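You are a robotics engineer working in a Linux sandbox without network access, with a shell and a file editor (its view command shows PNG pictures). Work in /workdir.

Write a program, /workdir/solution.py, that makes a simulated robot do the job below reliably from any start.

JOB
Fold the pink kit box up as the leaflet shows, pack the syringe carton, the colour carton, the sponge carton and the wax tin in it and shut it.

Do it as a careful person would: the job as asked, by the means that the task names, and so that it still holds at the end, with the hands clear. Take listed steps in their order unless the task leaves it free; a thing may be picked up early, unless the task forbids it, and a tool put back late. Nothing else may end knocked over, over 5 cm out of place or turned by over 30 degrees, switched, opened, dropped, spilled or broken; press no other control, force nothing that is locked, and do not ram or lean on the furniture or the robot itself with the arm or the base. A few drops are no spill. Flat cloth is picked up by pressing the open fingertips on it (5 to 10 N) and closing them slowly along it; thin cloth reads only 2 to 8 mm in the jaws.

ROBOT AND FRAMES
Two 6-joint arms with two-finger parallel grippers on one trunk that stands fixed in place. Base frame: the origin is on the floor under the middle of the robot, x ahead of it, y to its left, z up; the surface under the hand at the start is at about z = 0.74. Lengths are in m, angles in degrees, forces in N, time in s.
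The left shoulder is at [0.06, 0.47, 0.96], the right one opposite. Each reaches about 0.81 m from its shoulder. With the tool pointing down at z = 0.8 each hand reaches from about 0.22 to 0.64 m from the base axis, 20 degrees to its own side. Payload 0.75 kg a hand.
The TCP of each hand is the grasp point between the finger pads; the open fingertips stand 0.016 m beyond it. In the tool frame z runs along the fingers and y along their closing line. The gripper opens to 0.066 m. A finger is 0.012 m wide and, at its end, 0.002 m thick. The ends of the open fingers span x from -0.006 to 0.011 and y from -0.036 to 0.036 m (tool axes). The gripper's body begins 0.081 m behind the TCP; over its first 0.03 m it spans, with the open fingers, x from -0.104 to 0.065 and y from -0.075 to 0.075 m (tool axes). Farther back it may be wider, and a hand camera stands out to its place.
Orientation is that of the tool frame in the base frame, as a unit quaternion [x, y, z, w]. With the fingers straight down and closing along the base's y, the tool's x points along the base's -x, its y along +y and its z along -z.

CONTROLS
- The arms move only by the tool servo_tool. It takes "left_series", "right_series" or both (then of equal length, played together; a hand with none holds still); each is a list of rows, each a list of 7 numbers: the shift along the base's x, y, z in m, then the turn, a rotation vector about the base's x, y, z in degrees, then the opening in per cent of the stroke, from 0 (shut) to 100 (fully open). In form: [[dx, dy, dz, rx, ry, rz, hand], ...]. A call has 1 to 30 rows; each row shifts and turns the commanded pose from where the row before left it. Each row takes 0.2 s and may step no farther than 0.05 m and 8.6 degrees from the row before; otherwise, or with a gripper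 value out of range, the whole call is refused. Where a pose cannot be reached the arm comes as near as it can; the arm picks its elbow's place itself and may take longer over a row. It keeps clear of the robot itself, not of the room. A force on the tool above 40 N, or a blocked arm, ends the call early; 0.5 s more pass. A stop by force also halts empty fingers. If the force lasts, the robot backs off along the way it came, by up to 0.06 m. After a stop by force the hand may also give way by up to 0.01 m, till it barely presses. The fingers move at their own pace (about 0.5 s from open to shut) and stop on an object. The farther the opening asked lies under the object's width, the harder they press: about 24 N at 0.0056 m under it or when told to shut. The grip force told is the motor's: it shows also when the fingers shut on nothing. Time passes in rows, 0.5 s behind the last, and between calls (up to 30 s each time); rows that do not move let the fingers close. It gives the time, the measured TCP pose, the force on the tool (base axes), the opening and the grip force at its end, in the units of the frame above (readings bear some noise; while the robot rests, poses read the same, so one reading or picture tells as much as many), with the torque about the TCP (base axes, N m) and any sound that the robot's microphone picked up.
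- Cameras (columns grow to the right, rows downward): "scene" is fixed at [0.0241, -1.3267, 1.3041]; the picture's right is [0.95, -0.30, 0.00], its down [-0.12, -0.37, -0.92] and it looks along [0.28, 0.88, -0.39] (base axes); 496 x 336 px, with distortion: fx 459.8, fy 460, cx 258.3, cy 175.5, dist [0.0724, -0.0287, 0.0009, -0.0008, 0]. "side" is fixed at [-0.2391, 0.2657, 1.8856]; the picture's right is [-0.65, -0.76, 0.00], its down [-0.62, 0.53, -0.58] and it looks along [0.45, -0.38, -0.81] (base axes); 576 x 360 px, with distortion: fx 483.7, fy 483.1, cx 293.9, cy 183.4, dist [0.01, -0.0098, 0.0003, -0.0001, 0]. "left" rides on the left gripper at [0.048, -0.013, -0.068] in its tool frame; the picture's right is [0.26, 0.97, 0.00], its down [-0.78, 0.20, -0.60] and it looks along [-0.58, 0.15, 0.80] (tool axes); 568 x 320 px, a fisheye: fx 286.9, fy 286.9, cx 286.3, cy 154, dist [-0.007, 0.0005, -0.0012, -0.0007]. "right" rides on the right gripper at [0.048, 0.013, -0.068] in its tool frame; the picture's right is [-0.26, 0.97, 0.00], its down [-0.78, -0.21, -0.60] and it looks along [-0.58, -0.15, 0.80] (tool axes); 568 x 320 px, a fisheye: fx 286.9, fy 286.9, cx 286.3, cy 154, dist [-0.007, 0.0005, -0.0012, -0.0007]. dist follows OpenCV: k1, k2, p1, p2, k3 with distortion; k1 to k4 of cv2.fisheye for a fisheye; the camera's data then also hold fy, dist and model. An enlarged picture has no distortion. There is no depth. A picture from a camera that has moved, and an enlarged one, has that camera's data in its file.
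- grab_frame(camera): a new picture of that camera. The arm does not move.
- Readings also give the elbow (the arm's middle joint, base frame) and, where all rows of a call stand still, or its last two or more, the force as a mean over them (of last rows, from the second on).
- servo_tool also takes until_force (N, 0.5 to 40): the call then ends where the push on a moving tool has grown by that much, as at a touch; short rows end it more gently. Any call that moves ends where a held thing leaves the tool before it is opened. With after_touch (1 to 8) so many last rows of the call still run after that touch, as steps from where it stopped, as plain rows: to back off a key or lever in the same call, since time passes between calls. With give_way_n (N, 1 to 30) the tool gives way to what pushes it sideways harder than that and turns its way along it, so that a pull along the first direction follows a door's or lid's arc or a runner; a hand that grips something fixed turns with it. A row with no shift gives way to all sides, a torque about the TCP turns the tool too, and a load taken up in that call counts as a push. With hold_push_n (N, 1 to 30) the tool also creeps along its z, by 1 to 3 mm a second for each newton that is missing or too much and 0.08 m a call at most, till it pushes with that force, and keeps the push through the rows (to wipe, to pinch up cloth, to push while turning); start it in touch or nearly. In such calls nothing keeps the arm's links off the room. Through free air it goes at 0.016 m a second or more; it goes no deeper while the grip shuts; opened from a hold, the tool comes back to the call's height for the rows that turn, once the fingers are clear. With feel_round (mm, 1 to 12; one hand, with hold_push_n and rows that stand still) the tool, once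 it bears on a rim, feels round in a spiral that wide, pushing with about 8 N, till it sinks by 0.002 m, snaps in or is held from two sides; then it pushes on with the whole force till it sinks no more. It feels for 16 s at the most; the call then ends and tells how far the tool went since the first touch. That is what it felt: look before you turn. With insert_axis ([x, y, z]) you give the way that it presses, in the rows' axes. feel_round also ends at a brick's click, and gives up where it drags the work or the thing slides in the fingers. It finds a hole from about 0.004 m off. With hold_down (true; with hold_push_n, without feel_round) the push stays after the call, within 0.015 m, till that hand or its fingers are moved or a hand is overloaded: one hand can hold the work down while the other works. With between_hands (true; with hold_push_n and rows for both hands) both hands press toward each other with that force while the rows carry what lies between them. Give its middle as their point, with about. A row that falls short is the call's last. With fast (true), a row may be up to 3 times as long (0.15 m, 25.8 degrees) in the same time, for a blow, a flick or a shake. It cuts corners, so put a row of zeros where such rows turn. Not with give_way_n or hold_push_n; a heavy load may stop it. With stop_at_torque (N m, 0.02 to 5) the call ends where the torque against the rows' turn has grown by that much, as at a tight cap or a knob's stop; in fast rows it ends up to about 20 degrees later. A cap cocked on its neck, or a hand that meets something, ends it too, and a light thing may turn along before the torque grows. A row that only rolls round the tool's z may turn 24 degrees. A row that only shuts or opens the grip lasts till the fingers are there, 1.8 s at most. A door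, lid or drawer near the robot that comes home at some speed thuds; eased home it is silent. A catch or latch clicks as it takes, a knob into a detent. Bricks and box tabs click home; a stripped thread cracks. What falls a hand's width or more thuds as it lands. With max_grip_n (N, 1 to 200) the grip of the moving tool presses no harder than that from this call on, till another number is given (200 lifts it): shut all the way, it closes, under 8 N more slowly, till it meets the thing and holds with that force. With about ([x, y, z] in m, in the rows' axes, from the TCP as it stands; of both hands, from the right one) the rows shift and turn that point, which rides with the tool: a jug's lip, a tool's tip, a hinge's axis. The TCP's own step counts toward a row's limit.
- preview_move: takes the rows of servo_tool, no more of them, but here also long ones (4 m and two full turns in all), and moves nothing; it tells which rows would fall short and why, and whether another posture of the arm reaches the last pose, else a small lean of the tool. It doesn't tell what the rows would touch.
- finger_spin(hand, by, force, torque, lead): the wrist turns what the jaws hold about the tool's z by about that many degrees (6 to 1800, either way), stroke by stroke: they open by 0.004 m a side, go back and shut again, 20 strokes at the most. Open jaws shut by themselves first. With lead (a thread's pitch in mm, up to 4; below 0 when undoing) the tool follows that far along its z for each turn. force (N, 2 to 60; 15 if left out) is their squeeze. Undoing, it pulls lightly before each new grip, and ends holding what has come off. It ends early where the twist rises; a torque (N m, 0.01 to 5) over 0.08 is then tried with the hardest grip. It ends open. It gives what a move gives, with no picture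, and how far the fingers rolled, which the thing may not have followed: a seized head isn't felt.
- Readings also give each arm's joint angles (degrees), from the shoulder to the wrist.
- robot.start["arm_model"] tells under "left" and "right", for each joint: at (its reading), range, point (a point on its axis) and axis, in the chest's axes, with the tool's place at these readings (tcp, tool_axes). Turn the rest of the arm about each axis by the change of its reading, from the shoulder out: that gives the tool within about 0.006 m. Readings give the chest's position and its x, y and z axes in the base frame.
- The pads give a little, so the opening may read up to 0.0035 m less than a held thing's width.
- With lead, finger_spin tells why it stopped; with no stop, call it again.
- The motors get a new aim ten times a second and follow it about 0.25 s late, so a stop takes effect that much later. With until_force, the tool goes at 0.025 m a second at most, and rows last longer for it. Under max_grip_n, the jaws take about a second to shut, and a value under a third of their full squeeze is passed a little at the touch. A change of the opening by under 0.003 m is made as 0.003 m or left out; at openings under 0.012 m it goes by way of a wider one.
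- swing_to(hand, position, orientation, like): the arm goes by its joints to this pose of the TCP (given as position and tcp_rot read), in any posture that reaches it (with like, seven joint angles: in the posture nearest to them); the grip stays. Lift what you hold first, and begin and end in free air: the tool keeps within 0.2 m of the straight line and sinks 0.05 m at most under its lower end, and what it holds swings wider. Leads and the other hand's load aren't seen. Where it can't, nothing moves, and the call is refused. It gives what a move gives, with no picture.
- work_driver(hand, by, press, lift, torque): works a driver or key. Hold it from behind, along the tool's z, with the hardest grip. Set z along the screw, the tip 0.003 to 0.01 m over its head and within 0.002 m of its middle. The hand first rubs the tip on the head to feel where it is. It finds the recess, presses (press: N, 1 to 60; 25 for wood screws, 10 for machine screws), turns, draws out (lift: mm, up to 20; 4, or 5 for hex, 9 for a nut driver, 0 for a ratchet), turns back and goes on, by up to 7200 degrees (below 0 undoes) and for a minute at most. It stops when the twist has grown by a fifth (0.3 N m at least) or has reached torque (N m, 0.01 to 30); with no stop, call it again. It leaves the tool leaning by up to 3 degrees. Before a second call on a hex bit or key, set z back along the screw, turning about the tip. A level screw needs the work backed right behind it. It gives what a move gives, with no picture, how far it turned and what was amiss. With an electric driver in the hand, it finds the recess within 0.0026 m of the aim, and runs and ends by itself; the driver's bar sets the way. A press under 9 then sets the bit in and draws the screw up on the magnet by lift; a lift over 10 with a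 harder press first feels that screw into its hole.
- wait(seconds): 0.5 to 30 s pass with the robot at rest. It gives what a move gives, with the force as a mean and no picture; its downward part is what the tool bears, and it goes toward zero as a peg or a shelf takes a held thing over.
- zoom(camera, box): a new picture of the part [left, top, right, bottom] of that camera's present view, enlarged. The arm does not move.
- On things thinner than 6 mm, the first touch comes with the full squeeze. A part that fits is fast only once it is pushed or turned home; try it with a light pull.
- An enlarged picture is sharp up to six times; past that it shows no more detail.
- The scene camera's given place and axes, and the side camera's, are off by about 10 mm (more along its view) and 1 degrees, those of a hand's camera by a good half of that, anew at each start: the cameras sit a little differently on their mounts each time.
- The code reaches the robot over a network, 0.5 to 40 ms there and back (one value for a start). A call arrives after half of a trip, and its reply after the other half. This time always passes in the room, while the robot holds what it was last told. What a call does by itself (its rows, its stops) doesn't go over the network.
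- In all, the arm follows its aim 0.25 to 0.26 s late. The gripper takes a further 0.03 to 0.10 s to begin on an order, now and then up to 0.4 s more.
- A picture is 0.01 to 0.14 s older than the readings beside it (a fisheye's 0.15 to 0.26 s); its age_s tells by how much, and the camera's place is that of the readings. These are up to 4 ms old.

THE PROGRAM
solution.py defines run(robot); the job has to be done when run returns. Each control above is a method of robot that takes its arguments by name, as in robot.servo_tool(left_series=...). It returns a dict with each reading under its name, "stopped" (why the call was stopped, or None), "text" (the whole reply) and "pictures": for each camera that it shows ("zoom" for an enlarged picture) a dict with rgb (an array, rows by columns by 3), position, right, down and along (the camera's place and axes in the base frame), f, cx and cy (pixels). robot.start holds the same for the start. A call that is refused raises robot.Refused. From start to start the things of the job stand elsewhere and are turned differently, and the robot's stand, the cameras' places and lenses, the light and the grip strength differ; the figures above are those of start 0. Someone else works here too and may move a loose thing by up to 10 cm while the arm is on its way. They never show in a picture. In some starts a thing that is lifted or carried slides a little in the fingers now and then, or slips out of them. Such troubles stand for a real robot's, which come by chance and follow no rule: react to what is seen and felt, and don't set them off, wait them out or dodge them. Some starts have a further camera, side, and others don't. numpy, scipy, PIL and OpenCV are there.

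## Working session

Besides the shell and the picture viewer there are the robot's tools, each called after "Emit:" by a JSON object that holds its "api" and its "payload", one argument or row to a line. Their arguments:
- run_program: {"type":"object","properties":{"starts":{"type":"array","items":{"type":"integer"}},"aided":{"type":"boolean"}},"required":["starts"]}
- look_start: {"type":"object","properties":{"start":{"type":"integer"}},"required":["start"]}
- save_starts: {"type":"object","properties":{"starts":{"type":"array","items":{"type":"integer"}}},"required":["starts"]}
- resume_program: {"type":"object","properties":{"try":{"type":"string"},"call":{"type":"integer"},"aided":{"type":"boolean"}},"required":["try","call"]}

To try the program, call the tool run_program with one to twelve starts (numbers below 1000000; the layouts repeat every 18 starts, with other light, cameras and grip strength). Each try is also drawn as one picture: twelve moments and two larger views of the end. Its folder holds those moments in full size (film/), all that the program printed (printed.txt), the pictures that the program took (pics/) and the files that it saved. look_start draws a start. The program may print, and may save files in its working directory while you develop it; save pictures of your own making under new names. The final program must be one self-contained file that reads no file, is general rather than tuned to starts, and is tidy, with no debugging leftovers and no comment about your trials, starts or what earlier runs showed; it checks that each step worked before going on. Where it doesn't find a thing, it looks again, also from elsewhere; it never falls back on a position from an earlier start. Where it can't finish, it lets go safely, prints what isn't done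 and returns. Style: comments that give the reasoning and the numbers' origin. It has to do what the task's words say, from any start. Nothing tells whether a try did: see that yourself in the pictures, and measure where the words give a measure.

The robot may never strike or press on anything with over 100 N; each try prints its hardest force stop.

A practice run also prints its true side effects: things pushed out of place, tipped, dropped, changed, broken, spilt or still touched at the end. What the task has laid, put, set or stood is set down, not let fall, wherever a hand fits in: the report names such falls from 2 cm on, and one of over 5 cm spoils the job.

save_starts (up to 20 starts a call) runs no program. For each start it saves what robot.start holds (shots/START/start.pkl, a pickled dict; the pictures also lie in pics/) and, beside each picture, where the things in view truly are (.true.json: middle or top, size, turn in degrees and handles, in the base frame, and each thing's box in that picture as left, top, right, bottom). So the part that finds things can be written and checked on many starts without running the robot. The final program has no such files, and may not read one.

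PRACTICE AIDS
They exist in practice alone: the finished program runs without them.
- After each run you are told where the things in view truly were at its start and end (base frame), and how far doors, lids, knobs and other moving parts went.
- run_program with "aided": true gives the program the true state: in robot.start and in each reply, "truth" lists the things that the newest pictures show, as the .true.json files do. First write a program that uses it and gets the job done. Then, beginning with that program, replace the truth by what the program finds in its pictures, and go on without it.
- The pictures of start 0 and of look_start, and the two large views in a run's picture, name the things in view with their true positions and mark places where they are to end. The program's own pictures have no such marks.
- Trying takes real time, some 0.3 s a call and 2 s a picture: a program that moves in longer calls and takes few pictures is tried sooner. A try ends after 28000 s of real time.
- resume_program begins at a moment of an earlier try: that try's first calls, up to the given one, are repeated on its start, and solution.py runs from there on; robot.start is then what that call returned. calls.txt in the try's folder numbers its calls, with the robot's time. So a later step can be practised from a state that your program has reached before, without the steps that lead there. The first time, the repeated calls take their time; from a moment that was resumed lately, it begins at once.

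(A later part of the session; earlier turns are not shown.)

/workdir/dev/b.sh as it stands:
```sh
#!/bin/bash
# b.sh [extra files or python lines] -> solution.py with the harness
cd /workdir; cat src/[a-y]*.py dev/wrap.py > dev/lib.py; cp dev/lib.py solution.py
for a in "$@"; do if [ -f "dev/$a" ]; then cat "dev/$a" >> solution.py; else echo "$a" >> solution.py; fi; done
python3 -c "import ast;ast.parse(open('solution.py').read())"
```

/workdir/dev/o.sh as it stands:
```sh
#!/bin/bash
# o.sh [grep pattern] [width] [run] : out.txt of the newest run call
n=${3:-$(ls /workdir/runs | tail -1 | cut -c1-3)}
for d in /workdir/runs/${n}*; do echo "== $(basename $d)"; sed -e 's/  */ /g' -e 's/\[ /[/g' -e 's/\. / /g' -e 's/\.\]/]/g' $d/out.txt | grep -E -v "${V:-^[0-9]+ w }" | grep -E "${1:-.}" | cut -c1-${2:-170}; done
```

```bash
cd /workdir/dev; ./b.sh; cat wrap.py
```

```text
# ---- development harness (not part of the final program)
import pickle, sys, time, traceback, io
TRUE = {n: ('pink kit box ' + n.replace('far', 'left').replace('near', 'right').replace('wing', 'lid wing').replace('flap', 'lid flap')) for n in NAMES}
class Spy:
    def __init__(s, robot):
        s.robot = robot; s.start = robot.start; s.Refused = robot.Refused; s.n = 0; s.truth = {}; s.fresh = {}
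        s.out = open('out.txt', 'w'); s.data = open('data.pkl', 'wb'); s.note(robot.start)
    def note(s, r):
        if r.get('pictures') and 'truth' in r:
            s.fresh = {t['name']: t for t in r['truth']}; s.truth.update(s.fresh)
    def p(s, *a): print(s.n, *a, file=s.out, flush=True)
    def __getattr__(s, name):
        def f(**kw):
            r = getattr(s.robot, name)(**kw); s.n += 1; s.note(r)
            extra = [k[:40] + ':' + str(v)[:150] for k, v in r.items() if not k.startswith(('left_', 'right_', 'chest', 'text', 'truth', 'pictures', 'stopped', 'time_s', 'taken')) and 'joints allow' not in k and 'stops so far' not in k and 'ush' not in k]
            if name != 'preview_move' and (r.get('stopped') or extra): s.p('  !', name, (r.get('stopped') or '')[:110], *extra)
            return r
        return f
class Pk(pickle.Pickler):
    def persistent_id(s, o):
        if isinstance(o, type) and o.__module__ == View.__module__ and o.__name__ in globals(): return o.__name__
        if isinstance(o, Spy): return 'SPY'
class Un(pickle.Unpickler):
    def persistent_load(s, n): return globals().get(n)
def _vget(s): return {k: v for k, v in s.__dict__.items() if k not in ('smooth', 'pink', 'blind')}
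def _vset(s, d):
    s.__dict__.update(d); s.smooth = cv2.GaussianBlur(s.rgb.astype(np.float32), (0, 0), 0.8); s.pink = s.smooth[..., 0] - s.smooth[..., 1]
View.__getstate__ = _vget; View.__setstate__ = _vset
Rig.__getstate__ = lambda s: {**s.__dict__, 'readings': {k: v for k, v in s.readings.items() if k not in ('pictures', 'truth')}}
def record(kind, *o): Pk(SPY.data).dump((kind, SPY.n, *o)); SPY.data.flush()
def records(path):
    f = open(path, 'rb')
    while f.peek(1): yield Un(f).load()
def P(*a): SPY and SPY.p(*a)
def r1(x): return np.round(x, 1)
def true_pose(truth):
    b = truth.get('pink kit box')
    return None if b is None else planar(b['centre'][0] * 1000, b['centre'][1] * 1000, b['yaw'] - 180)
def xyy(M): return r1([M[0, 3], M[1, 3], heading(M[:, 0])])
def short(n): return ''.join(w[0] for w in n.split()) if ' ' in n else n
def draw(view, pose, angles):
    im = view.rgb[..., ::-1].copy(); C = inv(view.pose) @ pose
    _, Q, _, _ = pink_edges(angles, inv(C)[:3, 3]); px = view.project(apply(C, Q))
    for a in px[~view.hidden(px)]: cv2.circle(im, (int(round(a[0])), int(round(a[1]))), 0, (0, 255, 0), -1)
    return im
_update = Box.update
def update(s, view):
    before = (s.pose.copy(), s.angles.copy(), s.doubt.copy()); ok = _update(s, view); T = SPY.fresh
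    record('update', view, before, T)
    bad = []
    for i, n in enumerate(NAMES):
        t = T.get(TRUE[n], {}).get('now')
        if i and (before[2][i] > 4 or (t is not None and abs(t - s.angles[i]) > 2.5)): bad.append('%s=%.0f(%s)%s' % (short(n), s.angles[i], '-' if t is None else '%.0f' % t, '?%.0f' % s.doubt[i] if s.doubt[i] > 3 else ''))
    B = true_pose(T); e = None if B is None else xyy(inv(B) @ s.pose)
    if bad or not ok or VERBOSE or (e is not None and abs(e).max() > 3): P('   see', view.arm.side[0], 'ok' if ok else 'FAIL', '%d/%.2f' % (s.fit.found.sum(), s.fit.share), np.round(xyy(s.pose)).astype(int), 'err', e, *bad)
    return ok
Box.update = update
def logged(cls, name, fmt):
    old = getattr(cls, name)
    def f(s, *a, **k):
        r = old(s, *a, **k)
        try: t = fmt(s, r, *a, **k)
        except Exception as e: t = 'logerr %r' % e
        if t: P(name, t)
        return r
    f.__name__ = name; setattr(cls, name, f)
def ri(x): return np.round(x).astype(int)
def _item_err(it):
    t = SPY.fresh.get(it.name)
    return '?' if t is None else r1([it.pose[0, 3] - t['centre'][0] * 1000, it.pose[1, 3] - t['centre'][1] * 1000, 0 if it.round else wrap(heading(it.pose[:, 0]) - t['yaw'], 180)])
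logged(Mover, 'pick', lambda s, r, arm, it, g, w, *a: '%s %s %s at %s err %s lean %.0f w %.1f G %.1f' % (it.name[:3], arm.side[0], r, ri(xyy(it.pose)), _item_err(it), np.degrees(np.arccos(-g[2, 2])), arm.width, arm.reading('grip_force')))
logged(Mover, 'bring', lambda s, r, arm, it, *a: '%s %s' % (r, ri(xyy(it.pose))))
logged(Mover, 'best_place', lambda s, r, needs, *a: '%s room %.0f' % (ri(xyy(r)), s.room_at(r, needs)))
logged(Mover, 'carry', lambda s, r, t: ri(xyy(s.box.pose)).tolist())
logged(Mover, 'drag', lambda s, r, t: ri(xyy(s.box.pose)).tolist())
logged(Folder, 'draw_arc', lambda s, r, arm, c, end, *a: '%s %.0f to %s' % (short(c.name), s.box[c.name], r and round(r)))
logged(Folder, 'sweep_ear', lambda s, r, arm, n, end: '%s to %.0f' % (short(n), end))
logged(Bench, 'survey', lambda s, r: 'box %s err %s leaflet %s n=%d' % (ri(xyy(s.box.pose)), xyy(inv(true_pose(SPY.truth)) @ s.box.pose) if SPY.truth else '', ri(xyy(s.rig.leaflet.pose)), len(s.calibration.sightings)))
_sight = Bench.sight
def sight(s, item, views, worst):
    if len(views) == 1: record('sight', views[0], item.name, s.box.pose, s.box.angles.copy(), SPY.fresh)
    return _sight(s, item, views, worst)
Bench.sight = sight
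_work = Mover.work
def work(s, arm, *a, **k):
    r = _work(s, arm, *a, **k); R = s.box.pose[:3, :3]
    line = '  w %s tip %s miss %s F %s w %.1f G %.0f' % (arm.side[0], ri(apply(inv(s.box.pose) @ arm.pose, TIP + Y * arm.finger * arm.width / 2)), ri(arm.miss @ R), ri(arm.reading('wrist_force') @ R), arm.width, arm.reading('grip_force'))
    name = sys._getframe(1).f_code.co_name
    P(line, name if name not in TRACE else trace(*TRACE[name]))
    return r
Mover.work = work
def trace(*names):
    SPY.truth = {}
    for c in TRCAM:
        if c in SPY.start['pictures'] or RESUME:
            try: SPY.grab_frame(camera=c)
            except Exception: pass
        if all(TRUE[n] in SPY.truth for n in names): break
    return ' '.join('%s=%s' % (short(n), round(SPY.truth[TRUE[n]]['now']) if TRUE[n] in SPY.truth else '-') for n in names)
_withdraw = Job.withdraw
def withdraw(s):
    if sys.exc_info()[1] is not None:
        tb = traceback.extract_tb(sys.exc_info()[2]); P('TROUBLE', repr(sys.exc_info()[1])[:150], '<'.join(f.name for f in tb[::-1] if f.name not in ('f', 'work'))[:120])
        Pk(open('t%d.pkl' % SPY.n, 'wb')).dump((s, SPY.n, SPY.truth, STEP))
    return _withdraw(s)
Job.withdraw = withdraw
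RECOVER = True; STEP = 0
TRCAM = ('side', 'scene', 'left'); SPY = None; PRE = None; TRACE = {}; VERBOSE = False; RESUME = None; LAST = 99; EXTRA = None
def run(robot):
    global SPY, STEP
    np.set_printoptions(suppress=True); SPY = Spy(robot); first = 0
    if RESUME:
        job, SPY.n, SPY.truth, first = Un(open(RESUME, 'rb')).load()
        old = {it.name: it for it in job.items}; job.items = kit_items()
        for it in job.items: it.pose = old[it.name].pose; it.packed = getattr(old[it.name], 'packed', False)
        job.box.__dict__.setdefault('locked', np.zeros(len(NAMES), bool)); job.__dict__.setdefault('carried', None)
        if PRE: PRE(job)
    else: job = Job(SPY)
    try:
        for k, (step, _, creases) in enumerate(job.steps()):
            if k < first or k > LAST: continue
            if k > first or not RESUME:
                if k: Pk(open('s%d.pkl' % k, 'wb')).dump((job, SPY.n, SPY.truth, k))
            STEP = k; P('STEP', k, step.__name__, 't=%.0f' % job.rig.readings['time_s'], 'cpu=%.0f' % time.process_time())
            if not RECOVER: step()
            elif not job.attempt(step, creases): raise Trouble('GAVE UP')
        Pk(open('s%d.pkl' % (min(k, LAST) + 1), 'wb')).dump((job, SPY.n, SPY.truth, min(k, LAST) + 1)); P('END t=%.0f' % job.rig.readings['time_s'], 'cpu=%.0f' % time.process_time())
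        if EXTRA: EXTRA(job)
        if LAST > 8: job.withdraw(); P('FINAL', *['%s=%.0f' % (short(n), SPY.truth[TRUE[n]]['now']) for n in NAMES[1:] if TRUE[n] in SPY.truth])
    except Exception:
        P('EXC', traceback.format_exc()[-700:]); Pk(open('sx.pkl', 'wb')).dump((job, SPY.n, SPY.truth, k))
```

Emit:
{"api": "run_program", "payload": {
  "starts": [1,2,3,5,8,14],
  "aided": true
}}

```text
start 1: the program ran to its end; ended at 3211 s after 1286 calls; force stops 0; side effects: none; picture: runs/075_start1/film.png
truly, at the start (base frame, m): pink kit box middle [0.383, -0.199, 0.741], turned -178.0 degrees; syringe carton middle [0.306, 0.266, 0.749], turned 0.0 degrees; pink kit box inside top [0.383, -0.201, 0.743], turned -178.0 degrees; colour carton middle [0.409, 0.08, 0.749], turned 114.0 degrees; sponge carton middle [0.525, 0.162, 0.749], turned -103.0 degrees; wax tin middle [0.258, 0.032, 0.749], turned -32.0 degrees; pink kit box right front ear middle [0.265, -0.1, 0.741], turned to -0.0 degrees (shut 90.0, open 0.0); pink kit box inner wall middle [0.378, -0.045, 0.741], turned to 0.0 degrees (shut 90.0, open 0.0); pink kit box right side middle [0.268, -0.202, 0.741], turned to 0.0 degrees (shut 90.0, open 0.0); pink kit box front wall middle [0.38, -0.099, 0.741], turned to -0.0 degrees (shut 90.0, open 0.0); pink kit box wall top middle [0.379, -0.072, 0.741], turned to -0.0 degrees (shut 90.0, open 0.0); pink kit box left front ear middle [0.495, -0.093, 0.741], turned to -0.0 degrees (shut 90.0, open 0.0); pink kit box right back ear middle [0.271, -0.302, 0.741], turned to 0.0 degrees (shut 90.0, open 0.0); pink kit box back wall middle [0.386, -0.299, 0.741], turned to -0.0 degrees (shut 90.0, open 0.0); pink kit box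 left side middle [0.498, -0.195, 0.741], turned to 0.0 degrees (shut 90.0, open 0.0); pink kit box right lid wing middle [0.284, -0.4, 0.741], turned to 0.0 degrees (shut 90.0, open 0.0)
truly, at the end (base frame, m): pink kit box middle [0.358, 0.042, 0.741], turned -177.0 degrees; syringe carton middle [0.364, -0.01, 0.752], turned 2.0 degrees; pink kit box inside top [0.358, 0.04, 0.743], turned -177.0 degrees; colour carton middle [0.356, 0.063, 0.752], turned -87.0 degrees; sponge carton middle [0.404, 0.054, 0.752], turned 93.0 degrees; wax tin middle [0.309, 0.049, 0.752], turned -134.0 degrees; pink kit box wall top middle [0.354, 0.115, 0.789], turned to 88.8 degrees (shut 90.0, open 0.0); pink kit box right front ear middle [0.292, 0.112, 0.765], turned to 89.6 degrees (shut 90.0, open 0.0); pink kit box front wall middle [0.354, 0.118, 0.765], turned to 89.4 degrees (shut 90.0, open 0.0); pink kit box lid flap middle [0.354, 0.107, 0.771], turned to 87.5 degrees (shut 90.0, open 0.0); pink kit box inner wall middle [0.354, 0.111, 0.766], turned to 90.3 degrees (shut 90.0, open 0.0); pink kit box left front ear middle [0.416, 0.118, 0.765], turned to 89.6 degrees (shut 90.0, open 0.0); pink kit box lid middle [0.358, 0.035, 0.789], turned to 91.9 degrees (shut 90.0, open 0.0); pink kit box right lid wing middle [0.272, 0.033, 0.772], turned to 93.7 degrees (shut 90.0, open 0.0); pink kit box right side middle [0.266, 0.037, 0.765], turned to 90.1 degrees (shut 90.0, open 0.0); pink kit box left lid wing middle [0.443, 0.042, 0.772], turned to 94.2 degrees (shut 90.0, open 0.0)
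truly, parts that move: pink kit box right front ear turns from 90 (shut) to 0 (open) degrees: -0 at the start, -29.3 to 151.8 on the way, 89.6 at the end; pink kit box inner wall turns from 90 (shut) to 0 (open) degrees: 0 at the start, -0.1 to 137.7 on the way, 90.3 at the end; pink kit box right side turns from 90 (shut) to 0 (open) degrees: 0 at the start, 0 to 147.1 on the way, 90.1 at the end; pink kit box front wall turns from 90 (shut) to 0 (open) degrees: -0 at the start, -0.1 to 91.5 on the way, 89.4 at the end; pink kit box wall top turns from 90 (shut) to 0 (open) degrees: -0 at the start, -0 to 91 on the way, 88.8 at the end; pink kit box left front ear turns from 90 (shut) to 0 (open) degrees: -0 at the start, -21.1 to 148.2 on the way, 89.6 at the end; pink kit box right back ear turns from 90 (shut) to 0 (open) degrees: 0 at the start, -29.3 to 152.9 on the way, 89.4 at the end; pink kit box back wall turns from 90 (shut) to 0 (open) degrees: -0 at the start, -0.8 to 90.5 on the way, 87.3 at the end

start 2: the program ran to its end; ended at 1974 s after 761 calls; force stops 0; side effects: none; picture: runs/075_start2/film.png
truly, at the start (base frame, m): pink kit box middle [0.343, -0.167, 0.741], turned -150.0 degrees; syringe carton middle [0.519, 0.047, 0.749], turned -4.0 degrees; pink kit box inside top [0.343, -0.168, 0.743], turned -150.0 degrees; colour carton middle [0.516, 0.186, 0.749], turned -10.0 degrees; sponge carton middle [0.302, 0.185, 0.749], turned 41.0 degrees; wax tin middle [0.332, 0.087, 0.749], turned 174.0 degrees; pink kit box front wall middle [0.292, -0.08, 0.741], turned to -0.0 degrees (shut 90.0, open 0.0); pink kit box wall top middle [0.278, -0.057, 0.741], turned to -0.0 degrees (shut 90.0, open 0.0);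 pink kit box left front ear middle [0.39, -0.02, 0.741], turned to -0.0 degrees (shut 90.0, open 0.0); pink kit box inner wall middle [0.265, -0.034, 0.741], turned to 0.0 degrees (shut 90.0, open 0.0); pink kit box left side middle [0.442, -0.108, 0.741], turned to 0.0 degrees (shut 90.0, open 0.0); pink kit box right front ear middle [0.191, -0.137, 0.741], turned to -0.0 degrees (shut 90.0, open 0.0); pink kit box right side middle [0.243, -0.225, 0.741], turned to 0.0 degrees (shut 90.0, open 0.0); pink kit box back wall middle [0.393, -0.253, 0.741], turned to -0.0 degrees (shut 90.0, open 0.0); pink kit box left back ear middle [0.492, -0.195, 0.741], turned to 0.0 degrees (shut 90.0, open 0.0); pink kit box right back ear middle [0.294, -0.311, 0.741], turned to 0.0 degrees (shut 90.0, open 0.0)
truly, at the end (base frame, m): pink kit box middle [0.389, -0.035, 0.742], turned -178.0 degrees; syringe carton middle [0.603, 0.204, 0.749], turned -57.0 degrees; pink kit box inside top [0.389, -0.036, 0.743], turned -178.0 degrees; colour carton middle [0.516, 0.186, 0.749], turned -10.0 degrees; sponge carton middle [0.265, 0.209, 0.749], turned 30.0 degrees; wax tin middle [0.334, 0.257, 0.749], turned 31.0 degrees; pink kit box lid flap middle [0.399, -0.32, 0.742], turned to 0.0 degrees (shut 90.0, open 0.0); pink kit box right lid wing middle [0.291, -0.237, 0.742], turned to 0.0 degrees (shut 90.0, open 0.0); pink kit box lid middle [0.396, -0.23, 0.742], turned to -0.0 degrees (shut 90.0, open 0.0); pink kit box inner wall middle [0.383, 0.119, 0.742], turned to -0.0 degrees (shut 90.0, open 0.0); pink kit box right back ear middle [0.323, -0.111, 0.769], turned to 88.8 degrees (shut 90.0, open 0.0); pink kit box left lid wing middle [0.501, -0.229, 0.742],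 turned to 0.1 degrees (shut 90.0, open 0.0); pink kit box wall top middle [0.384, 0.092, 0.742], turned to -0.0 degrees (shut 90.0, open 0.0); pink kit box back wall middle [0.393, -0.135, 0.742], turned to -0.0 degrees (shut 90.0, open 0.0); pink kit box right front ear middle [0.32, 0.034, 0.769], turned to 93.2 degrees (shut 90.0, open 0.0); pink kit box front wall middle [0.385, 0.065, 0.742], turned to 0.1 degrees (shut 90.0, open 0.0)
truly, parts that move: pink kit box front wall turns from 90 (shut) to 0 (open) degrees: -0 at the start, -0 to 0.2 on the way, 0.1 at the end; pink kit box wall top turns from 90 (shut) to 0 (open) degrees: -0 at the start, -0 to -0 on the way, -0 at the end; pink kit box left front ear turns from 90 (shut) to 0 (open) degrees: -0 at the start, -13.2 to -0 on the way, -1.4 at the end; pink kit box inner wall turns from 90 (shut) to 0 (open) degrees: 0 at the start, 0 to 0 on the way, -0 at the end; pink kit box left side turns from 90 (shut) to 0 (open) degrees: 0 at the start, 0 to 140.8 on the way, 51.4 at the end; pink kit box right front ear turns from 90 (shut) to 0 (open) degrees: -0 at the start, -25.7 to 156.1 on the way, 93.2 at the end; pink kit box right side turns from 90 (shut) to 0 (open) degrees: 0 at the start, 0 to 146.8 on the way, 80.9 at the end; pink kit box back wall turns from 90 (shut) to 0 (open) degrees: -0 at the start, -0.3 to 0.2 on the way, -0 at the end
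fold ears: the left camera did not make out the far front ear
fold ears: the left camera did not make out the far front ear
fold ears: the left camera did not make out the far front ear
fold ears: the left camera did not make out the far front ear

start 3: the program ran to its end; ended at 2429 s after 978 calls; force stops 0; side effects: none; picture: runs/075_start3/film.png
truly, at the start (base frame, m): pink kit box middle [0.436, -0.136, 0.741], turned 171.0 degrees; syringe carton middle [0.522, 0.236, 0.749], turned -140.0 degrees; pink kit box inside top [0.436, -0.138, 0.743], turned 171.0 degrees; colour carton middle [0.411, 0.23, 0.749], turned 2.0 degrees; sponge carton middle [0.37, 0.134, 0.749], turned 133.0 degrees; wax tin middle [0.267, 0.235, 0.749], turned 0.0 degrees; pink kit box right front ear middle [0.338, -0.018, 0.741], turned to -0.0 degrees (shut 90.0, open 0.0); pink kit box right side middle [0.323, -0.119, 0.741], turned to 0.0 degrees (shut 90.0, open 0.0); pink kit box front wall middle [0.452, -0.037, 0.741], turned to -0.0 degrees (shut 90.0, open 0.0); pink kit box wall top middle [0.456, -0.011, 0.741], turned to -0.0 degrees (shut 90.0, open 0.0); pink kit box inner wall middle [0.46, 0.015, 0.741], turned to 0.0 degrees (shut 90.0, open 0.0); pink kit box right back ear middle [0.307, -0.217, 0.741], turned to 0.0 degrees (shut 90.0, open 0.0); pink kit box back wall middle [0.421, -0.235, 0.741], turned to -0.0 degrees (shut 90.0, open 0.0); pink kit box left front ear middle [0.566, -0.053, 0.741], turned to -0.0 degrees (shut 90.0, open 0.0); pink kit box left side middle [0.55, -0.154, 0.741], turned to 0.0 degrees (shut 90.0, open 0.0); pink kit box right lid wing middle [0.302, -0.316, 0.741], turned to 0.0 degrees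 (shut 90.0, open 0.0)
truly, at the end (base frame, m): pink kit box middle [0.361, -0.085, 0.741], turned 172.0 degrees; syringe carton middle [0.355, -0.134, 0.752], turned 170.0 degrees; pink kit box inside top [0.361, -0.086, 0.743], turned 172.0 degrees; colour carton middle [0.364, -0.066, 0.752], turned -98.0 degrees; sponge carton middle [0.411, 0.158, 0.749], turned 0.0 degrees; wax tin middle [0.267, 0.235, 0.749], turned 0.0 degrees; pink kit box lid flap middle [0.322, -0.358, 0.758], turned to 59.8 degrees (shut 90.0, open 0.0); pink kit box right lid wing middle [0.248, -0.269, 0.759], turned to 94.6 degrees (shut 90.0, open 0.0); pink kit box lid middle [0.334, -0.278, 0.742], turned to -0.0 degrees (shut 90.0, open 0.0); pink kit box left lid wing middle [0.417, -0.293, 0.759], turned to 95.8 degrees (shut 90.0, open 0.0); pink kit box back wall middle [0.347, -0.184, 0.741], turned to 0.0 degrees (shut 90.0, open 0.0); pink kit box right back ear middle [0.287, -0.147, 0.765], turned to 92.4 degrees (shut 90.0, open 0.0); pink kit box left back ear middle [0.415, -0.165, 0.765], turned to 92.2 degrees (shut 90.0, open 0.0); pink kit box right side middle [0.271, -0.072, 0.765], turned to 90.5 degrees (shut 90.0, open 0.0); pink kit box left side middle [0.452, -0.098, 0.765], turned to 90.6 degrees (shut 90.0, open 0.0); pink kit box right front ear middle [0.31, -0.003, 0.765], turned to 89.6 degrees (shut 90.0, open 0.0)
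truly, parts that move: pink kit box right front ear turns from 90 (shut) to 0 (open) degrees: -0 at the start, -27.9 to 153.3 on the way, 89.6 at the end; pink kit box right side turns from 90 (shut) to 0 (open) degrees: 0 at the start, 0 to 146.4 on the way, 90.5 at the end; pink kit box front wall turns from 90 (shut) to 0 (open) degrees: -0 at the start, -0.1 to 91.6 on the way, 89.4 at the end; pink kit box wall top turns from 90 (shut) to 0 (open) degrees: -0 at the start, -0 to 90 on the way, 86.8 at the end; pink kit box inner wall turns from 90 (shut) to 0 (open) degrees: 0 at the start, 0 to 139.6 on the way, 92.3 at the end; pink kit box right back ear turns from 90 (shut) to 0 (open) degrees: 0 at the start, -27.9 to 155.6 on the way, 92.4 at the end; pink kit box back wall turns from 90 (shut) to 0 (open) degrees: -0 at the start, -0.9 to 0.5 on the way, 0 at the end; pink kit box left front ear turns from 90 (shut) to 0 (open) degrees: -0 at the start, -27.8 to 146 on the way, 89.6 at the end
pack: the syringe carton could not be put out of the way
pack: the syringe carton could not be put out of the way
pack: the syringe carton could not be put out of the way
pack: the syringe carton could not be put out of the way

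start 5: the program ran to its end; ended at 1731 s after 633 calls; force stops 0; side effects: none; picture: runs/075_start5/film.png
truly, at the start (base frame, m): pink kit box middle [0.352, -0.11, 0.741], turned 172.0 degrees; syringe carton middle [0.505, 0.079, 0.749], turned -15.0 degrees; pink kit box inside top [0.351, -0.112, 0.743], turned 172.0 degrees; colour carton middle [0.57, 0.313, 0.749], turned 44.0 degrees; sponge carton middle [0.475, 0.195, 0.749], turned 152.0 degrees; wax tin middle [0.378, 0.189, 0.749], turned 168.0 degrees; pink kit box back wall middle [0.337, -0.21, 0.741], turned to -0.0 degrees (shut 90.0, open 0.0); pink kit box right side middle [0.238, -0.093, 0.741], turned to 0.0 degrees (shut 90.0, open 0.0); pink kit box front wall middle [0.366, -0.011, 0.741], turned to -0.0 degrees (shut 90.0, open 0.0); pink kit box left side middle [0.465, -0.127, 0.741], turned to 0.0 degrees (shut 90.0, open 0.0); pink kit box right back ear middle [0.223, -0.192, 0.741], turned to 0.0 degrees (shut 90.0, open 0.0); pink kit box wall top middle [0.37, 0.015, 0.741], turned to -0.0 degrees (shut 90.0, open 0.0); pink kit box right front ear middle [0.253, 0.008, 0.741], turned to -0.0 degrees (shut 90.0, open 0.0); pink kit box left back ear middle [0.451, -0.226, 0.741], turned to 0.0 degrees (shut 90.0, open 0.0); pink kit box inner wall middle [0.374, 0.042, 0.741], turned to 0.0 degrees (shut 90.0, open 0.0); pink kit box left front ear middle [0.48, -0.026, 0.741], turned to -0.0 degrees (shut 90.0, open 0.0)
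truly, at the end (base frame, m): pink kit box middle [0.381, -0.048, 0.742], turned -177.0 degrees; syringe carton middle [0.6, 0.182, 0.749], turned -61.0 degrees; pink kit box inside top [0.381, -0.05, 0.743], turned -177.0 degrees; colour carton middle [0.57, 0.313, 0.749], turned 44.0 degrees; sponge carton middle [0.478, 0.226, 0.749], turned 90.0 degrees; wax tin middle [0.385, 0.265, 0.749], turned 137.0 degrees; pink kit box lid flap middle [0.394, -0.333, 0.742], turned to 0.0 degrees (shut 90.0, open 0.0); pink kit box right lid wing middle [0.286, -0.251, 0.742], turned to 0.1 degrees (shut 90.0, open 0.0); pink kit box lid middle [0.39, -0.243, 0.741], turned to -0.0 degrees (shut 90.0, open 0.0); pink kit box inner wall middle [0.374, 0.105, 0.742], turned to 0.0 degrees (shut 90.0, open 0.0); pink kit box right back ear middle [0.316, -0.124, 0.768], turned to 91.1 degrees (shut 90.0, open 0.0); pink kit box left lid wing middle [0.495, -0.241, 0.742], turned to 0.1 degrees (shut 90.0, open 0.0); pink kit box back wall middle [0.386, -0.148, 0.742], turned to -0.0 degrees (shut 90.0, open 0.0); pink kit box wall top middle [0.375, 0.079, 0.742], turned to 0.4 degrees (shut 90.0, open 0.0); pink kit box right front ear middle [0.312, 0.023, 0.769], turned to 89.0 degrees (shut 90.0, open 0.0); pink kit box front wall middle [0.376, 0.052, 0.742], turned to 0.0 degrees (shut 90.0, open 0.0)
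truly, parts that move: pink kit box back wall turns from 90 (shut) to 0 (open) degrees: -0 at the start, -0.2 to 8 on the way, -0 at the end; pink kit box right side turns from 90 (shut) to 0 (open) degrees: 0 at the start, 0 to 147.2 on the way, 82.4 at the end; pink kit box front wall turns from 90 (shut) to 0 (open) degrees: -0 at the start, -0 to 0.3 on the way, 0 at the end; pink kit box left side turns from 90 (shut) to 0 (open) degrees: 0 at the start, 0 to 143.7 on the way, 26.8 at the end; pink kit box right back ear turns from 90 (shut) to 0 (open) degrees: 0 at the start, -27.4 to 154.7 on the way, 91.1 at the end; pink kit box wall top turns from 90 (shut) to 0 (open) degrees: -0 at the start, -0 to 0.5 on the way, 0.4 at the end; pink kit box right front ear turns from 90 (shut) to 0 (open) degrees: -0 at the start, -27.1 to 149.9 on the way, 89 at the end; pink kit box left back ear turns from 90 (shut) to 0 (open) degrees: 0 at the start, -21.4 to 154.1 on the way, 91.8 at the end
fold ears: the left camera did not make out the far front ear
fold ears: the left camera did not make out the far front ear
fold ears: the left camera did not make out the far front ear
fold ears: the left camera did not make out the far front ear

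start 8: the program ran to its end; ended at 2555 s after 978 calls; force stops 0; side effects: none; picture: runs/075_start8/film.png
truly, at the start (base frame, m): pink kit box middle [0.312, -0.079, 0.741], turned -167.0 degrees; syringe carton middle [0.494, 0.092, 0.749], turned 169.0 degrees; pink kit box inside top [0.313, -0.081, 0.743], turned -167.0 degrees; colour carton middle [0.486, 0.23, 0.749], turned 84.0 degrees; sponge carton middle [0.389, 0.241, 0.749], turned 122.0 degrees; wax tin middle [0.3, 0.296, 0.749], turned -89.0 degrees; pink kit box front wall middle [0.289, 0.018, 0.741], turned to -0.0 degrees (shut 90.0, open 0.0); pink kit box right side middle [0.2, -0.106, 0.741], turned to 0.0 degrees (shut 90.0, open 0.0); pink kit box wall top middle [0.283, 0.044, 0.741], turned to -0.0 degrees (shut 90.0, open 0.0); pink kit box right front ear middle [0.177, -0.006, 0.741], turned to -0.0 degrees (shut 90.0, open 0.0); pink kit box back wall middle [0.336, -0.177, 0.741], turned to -0.0 degrees (shut 90.0, open 0.0); pink kit box inner wall middle [0.277, 0.07, 0.741], turned to 0.0 degrees (shut 90.0, open 0.0); pink kit box left side middle [0.425, -0.053, 0.741], turned to 0.0 degrees (shut 90.0, open 0.0); pink kit box right back ear middle [0.224, -0.203, 0.741], turned to 0.0 degrees (shut 90.0, open 0.0); pink kit box left front ear middle [0.401, 0.047, 0.741], turned to -0.0 degrees (shut 90.0, open 0.0); pink kit box left back ear middle [0.447, -0.15, 0.741], turned to 0.0 degrees (shut 90.0, open 0.0)
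truly, at the end (base frame, m): pink kit box middle [0.368, 0.052, 0.741], turned -176.0 degrees; syringe carton middle [0.371, -0.001, 0.752], turned 3.0 degrees; pink kit box inside top [0.368, 0.05, 0.743], turned -176.0 degrees; colour carton middle [0.367, 0.069, 0.752], turned -86.0 degrees; sponge carton middle [0.418, 0.064, 0.752], turned 94.0 degrees; wax tin middle [0.317, 0.058, 0.752], turned -160.0 degrees; pink kit box wall top middle [0.363, 0.126, 0.789], turned to 87.8 degrees (shut 90.0, open 0.0); pink kit box right front ear middle [0.301, 0.121, 0.765], turned to 89.6 degrees (shut 90.0, open 0.0); pink kit box front wall middle [0.363, 0.129, 0.765], turned to 89.4 degrees (shut 90.0, open 0.0); pink kit box inner wall middle [0.363, 0.122, 0.766], turned to 91.3 degrees (shut 90.0, open 0.0); pink kit box lid flap middle [0.364, 0.117, 0.769], turned to 86.7 degrees (shut 90.0, open 0.0); pink kit box left front ear middle [0.425, 0.13, 0.765], turned to 89.6 degrees (shut 90.0, open 0.0); pink kit box lid middle [0.369, 0.045, 0.788], turned to 92.9 degrees (shut 90.0, open 0.0); pink kit box right lid wing middle [0.283, 0.042, 0.77], turned to 95.5 degrees (shut 90.0, open 0.0); pink kit box right side middle [0.277, 0.046, 0.765], turned to 90.6 degrees (shut 90.0, open 0.0); pink kit box left lid wing middle [0.454, 0.054, 0.77], turned to 93.8 degrees (shut 90.0, open 0.0)
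truly, parts that move: pink kit box front wall turns from 90 (shut) to 0 (open) degrees: -0 at the start, -0.1 to 91.6 on the way, 89.4 at the end; pink kit box right side turns from 90 (shut) to 0 (open) degrees: 0 at the start, 0 to 147 on the way, 90.6 at the end; pink kit box wall top turns from 90 (shut) to 0 (open) degrees: -0 at the start, -0 to 90 on the way, 87.8 at the end; pink kit box right front ear turns from 90 (shut) to 0 (open) degrees: -0 at the start, -25.9 to 156 on the way, 89.6 at the end; pink kit box back wall turns from 90 (shut) to 0 (open) degrees: -0 at the start, -0.9 to 90.5 on the way, 87.3 at the end; pink kit box inner wall turns from 90 (shut) to 0 (open) degrees: 0 at the start, -0.1 to 137.8 on the way, 91.3 at the end; pink kit box left side turns from 90 (shut) to 0 (open) degrees: 0 at the start, 0 to 147 on the way, 90.6 at the end; pink kit box right back ear turns from 90 (shut) to 0 (open) degrees: 0 at the start, -26.4 to 152.6 on the way, 89.4 at the end

start 14: the program ran to its end; ended at 826 s after 329 calls; force stops 0; side effects: none; picture: runs/075_start14/film.png
truly, at the start (base frame, m): pink kit box middle [0.384, -0.12, 0.741], turned -173.0 degrees; syringe carton middle [0.552, 0.119, 0.749], turned 110.0 degrees; pink kit box inside top [0.384, -0.122, 0.743], turned -173.0 degrees; colour carton middle [0.406, 0.301, 0.749], turned -33.0 degrees; sponge carton middle [0.345, 0.138, 0.749], turned -32.0 degrees; wax tin middle [0.239, 0.263, 0.749], turned 119.0 degrees; pink kit box inner wall middle [0.365, 0.032, 0.741], turned to 0.0 degrees (shut 90.0, open 0.0); pink kit box right front ear middle [0.257, -0.032, 0.741], turned to -0.0 degrees (shut 90.0, open 0.0); pink kit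 box wall top middle [0.368, 0.006, 0.741], turned to -0.0 degrees (shut 90.0, open 0.0); pink kit box right side middle [0.269, -0.134, 0.741], turned to 0.0 degrees (shut 90.0, open 0.0); pink kit box front wall middle [0.372, -0.02, 0.741], turned to -0.0 degrees (shut 90.0, open 0.0); pink kit box left front ear middle [0.485, -0.004, 0.741], turned to -0.0 degrees (shut 90.0, open 0.0); pink kit box right back ear middle [0.282, -0.233, 0.741], turned to 0.0 degrees (shut 90.0, open 0.0); pink kit box back wall middle [0.396, -0.22, 0.741], turned to -0.0 degrees (shut 90.0, open 0.0); pink kit box left side middle [0.498, -0.106, 0.741], turned to 0.0 degrees (shut 90.0, open 0.0); pink kit box right lid wing middle [0.304, -0.33, 0.741], turned to 0.0 degrees (shut 90.0, open 0.0)
truly, at the end (base frame, m): pink kit box middle [0.445, -0.075, 0.742], turned 176.0 degrees; syringe carton middle [0.573, 0.204, 0.749], turned 88.0 degrees; pink kit box inside top [0.445, -0.077, 0.743], turned 176.0 degrees; colour carton middle [0.406, 0.301, 0.749], turned -33.0 degrees; sponge carton middle [0.486, 0.229, 0.749], turned 180.0 degrees; wax tin middle [0.239, 0.263, 0.749], turned 119.0 degrees; pink kit box right lid wing middle [0.327, -0.266, 0.742], turned to 0.1 degrees (shut 90.0, open 0.0); pink kit box lid flap middle [0.426, -0.36, 0.741], turned to 0.0 degrees (shut 90.0, open 0.0); pink kit box lid middle [0.432, -0.27, 0.741], turned to 0.0 degrees (shut 90.0, open 0.0); pink kit box right back ear middle [0.331, -0.167, 0.758], turned to 0.0 degrees (shut 90.0, open 0.0); pink kit box back wall middle [0.438, -0.175, 0.742], turned to -0.0 degrees (shut 90.0, open 0.0); pink kit box left lid wing middle [0.536, -0.28, 0.742], turned to 0.1 degrees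 (shut 90.0, open 0.0); pink kit box right front ear middle [0.344, 0.034, 0.758], turned to 0.0 degrees (shut 90.0, open 0.0); pink kit box left back ear middle [0.534, -0.181, 0.765], turned to -1.1 degrees (shut 90.0, open 0.0); pink kit box inner wall middle [0.455, 0.078, 0.742], turned to -0.0 degrees (shut 90.0, open 0.0); pink kit box right side middle [0.337, -0.068, 0.759], turned to 46.2 degrees (shut 90.0, open 0.0)
truly, parts that move: pink kit box inner wall turns from 90 (shut) to 0 (open) degrees: 0 at the start, 0 to 0 on the way, -0 at the end; pink kit box right front ear turns from 90 (shut) to 0 (open) degrees: -0 at the start, -0 to 0.2 on the way, 0 at the end; pink kit box wall top turns from 90 (shut) to 0 (open) degrees: -0 at the start, -0 to -0 on the way, -0 at the end; pink kit box right side turns from 90 (shut) to 0 (open) degrees: 0 at the start, 0 to 86.8 on the way, 46.2 at the end; pink kit box front wall turns from 90 (shut) to 0 (open) degrees: -0 at the start, -0 to 0.3 on the way, 0 at the end; pink kit box left front ear turns from 90 (shut) to 0 (open) degrees: -0 at the start, -3.2 to -0 on the way, -1.1 at the end; pink kit box right back ear turns from 90 (shut) to 0 (open) degrees: 0 at the start, 0 to 0.1 on the way, 0 at the end; pink kit box back wall turns from 90 (shut) to 0 (open) degrees: -0 at the start, -0.2 to 0.1 on the way, -0 at the end
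fold sides: neither arm can move the box
fold sides: neither arm can move the box
fold sides: neither arm can move the box
fold sides: neither arm can move the box
```

```bash
cd /workdir/dev; ./o.sh 'STEP|TROUBLE|EXC|FINAL|END' 200
```

```text
== 075_start1
0 STEP 0 survey t=0 cpu=0
46 STEP 1 clear_the_table t=92 cpu=8
131 STEP 2 fold_sides t=264 cpu=31
446 STEP 3 fold_ears t=1122 cpu=49
541 STEP 4 raise_front t=1422 cpu=58
594 STEP 5 roll_front t=1591 cpu=60
651 STEP 6 fold_wings t=1720 cpu=62
1077 STEP 7 pack t=2788 cpu=81
1221 STEP 8 shut_lid t=3051 cpu=90
1285 END t=3207 cpu=92
1286 FINAL fw=89 wt=89 iw=90 bw=87 lid=92 flap=88 fs=90 ffe=90 fbe=90 fw=95 ns=90 nfe=90 nbe=89 nw=94
== 075_start14
0 STEP 0 survey t=0 cpu=0
48 STEP 1 clear_the_table t=102 cpu=8
68 STEP 2 fold_sides t=152 cpu=15
313 TROUBLE Trouble('neither arm can move the box') _best_hold<carry<ensure<raise_panel<fold_sides<attempt
319 TROUBLE Trouble('neither arm can move the box') _best_hold<carry<ensure<raise_panel<fold_sides<attempt
324 TROUBLE Trouble('neither arm can move the box') _best_hold<carry<ensure<raise_panel<fold_sides<attempt
329 TROUBLE Trouble('neither arm can move the box') _best_hold<carry<ensure<raise_panel<fold_sides<attempt
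329 EXC Traceback (most recent call last):
== 075_start2
0 STEP 0 survey t=0 cpu=0
48 STEP 1 clear_the_table t=92 cpu=8
126 STEP 2 fold_sides t=253 cpu=31
468 STEP 3 fold_ears t=1184 cpu=54
571 TROUBLE Trouble('the left camera did not make out the far front ear') observe<fold_ears<attempt
620 TROUBLE Trouble('the left camera did not make out the far front ear') observe<fold_ears<attempt
669 TROUBLE Trouble('the left camera did not make out the far front ear') observe<fold_ears<attempt
755 TROUBLE Trouble('the left camera did not make out the far front ear') observe<fold_ears<attempt
761 EXC Traceback (most recent call last):
== 075_start3
0 STEP 0 survey t=0 cpu=0
48 STEP 1 clear_the_table t=98 cpu=9
85 STEP 2 fold_sides t=165 cpu=17
339 STEP 3 fold_ears t=856 cpu=29
436 STEP 4 raise_front t=1157 cpu=38
487 STEP 5 roll_front t=1328 cpu=40
542 STEP 6 fold_wings t=1453 cpu=41
751 STEP 7 pack t=1994 cpu=50
932 TROUBLE Trouble('the syringe carton could not be put out of the way') stow<make_way<ensure<pack<attempt
965 TROUBLE Trouble('the syringe carton could not be put out of the way') stow<make_way<ensure<pack<attempt
971 TROUBLE Trouble('the syringe carton could not be put out of the way') stow<make_way<ensure<pack<attempt
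977 TROUBLE Trouble('the syringe carton could not be put out of the way') stow<make_way<ensure<pack<attempt
978 EXC Traceback (most recent call last):
== 075_start5
0 STEP 0 survey t=0 cpu=0
46 STEP 1 clear_the_table t=96 cpu=9
96 STEP 2 fold_sides t=200 cpu=21
318 STEP 3 fold_ears t=824 cpu=32
413 TROUBLE Trouble('the left camera did not make out the far front ear') observe<fold_ears<attempt
477 TROUBLE Trouble('the left camera did not make out the far front ear') observe<fold_ears<attempt
562 TROUBLE Trouble('the left camera did not make out the far front ear') observe<fold_ears<attempt
627 TROUBLE Trouble('the left camera did not make out the far front ear') observe<fold_ears<attempt
633 EXC Traceback (most recent call last):
== 075_start8
0 STEP 0 survey t=0 cpu=0
46 STEP 1 clear_the_table t=92 cpu=8
74 STEP 2 fold_sides t=162 cpu=15
310 STEP 3 fold_ears t=850 cpu=28
427 STEP 4 raise_front t=1192 cpu=38
482 STEP 5 roll_front t=1363 cpu=40
547 STEP 6 fold_wings t=1511 cpu=41
802 STEP 7 pack t=2198 cpu=52
909 STEP 8 shut_lid t=2388 cpu=58
977 END t=2550 cpu=61
978 FINAL fw=89 wt=88 iw=91 bw=87 lid=93 flap=87 fs=91 ffe=90 fbe=93 fw=94 ns=91 nfe=90 nbe=89 nw=96
```

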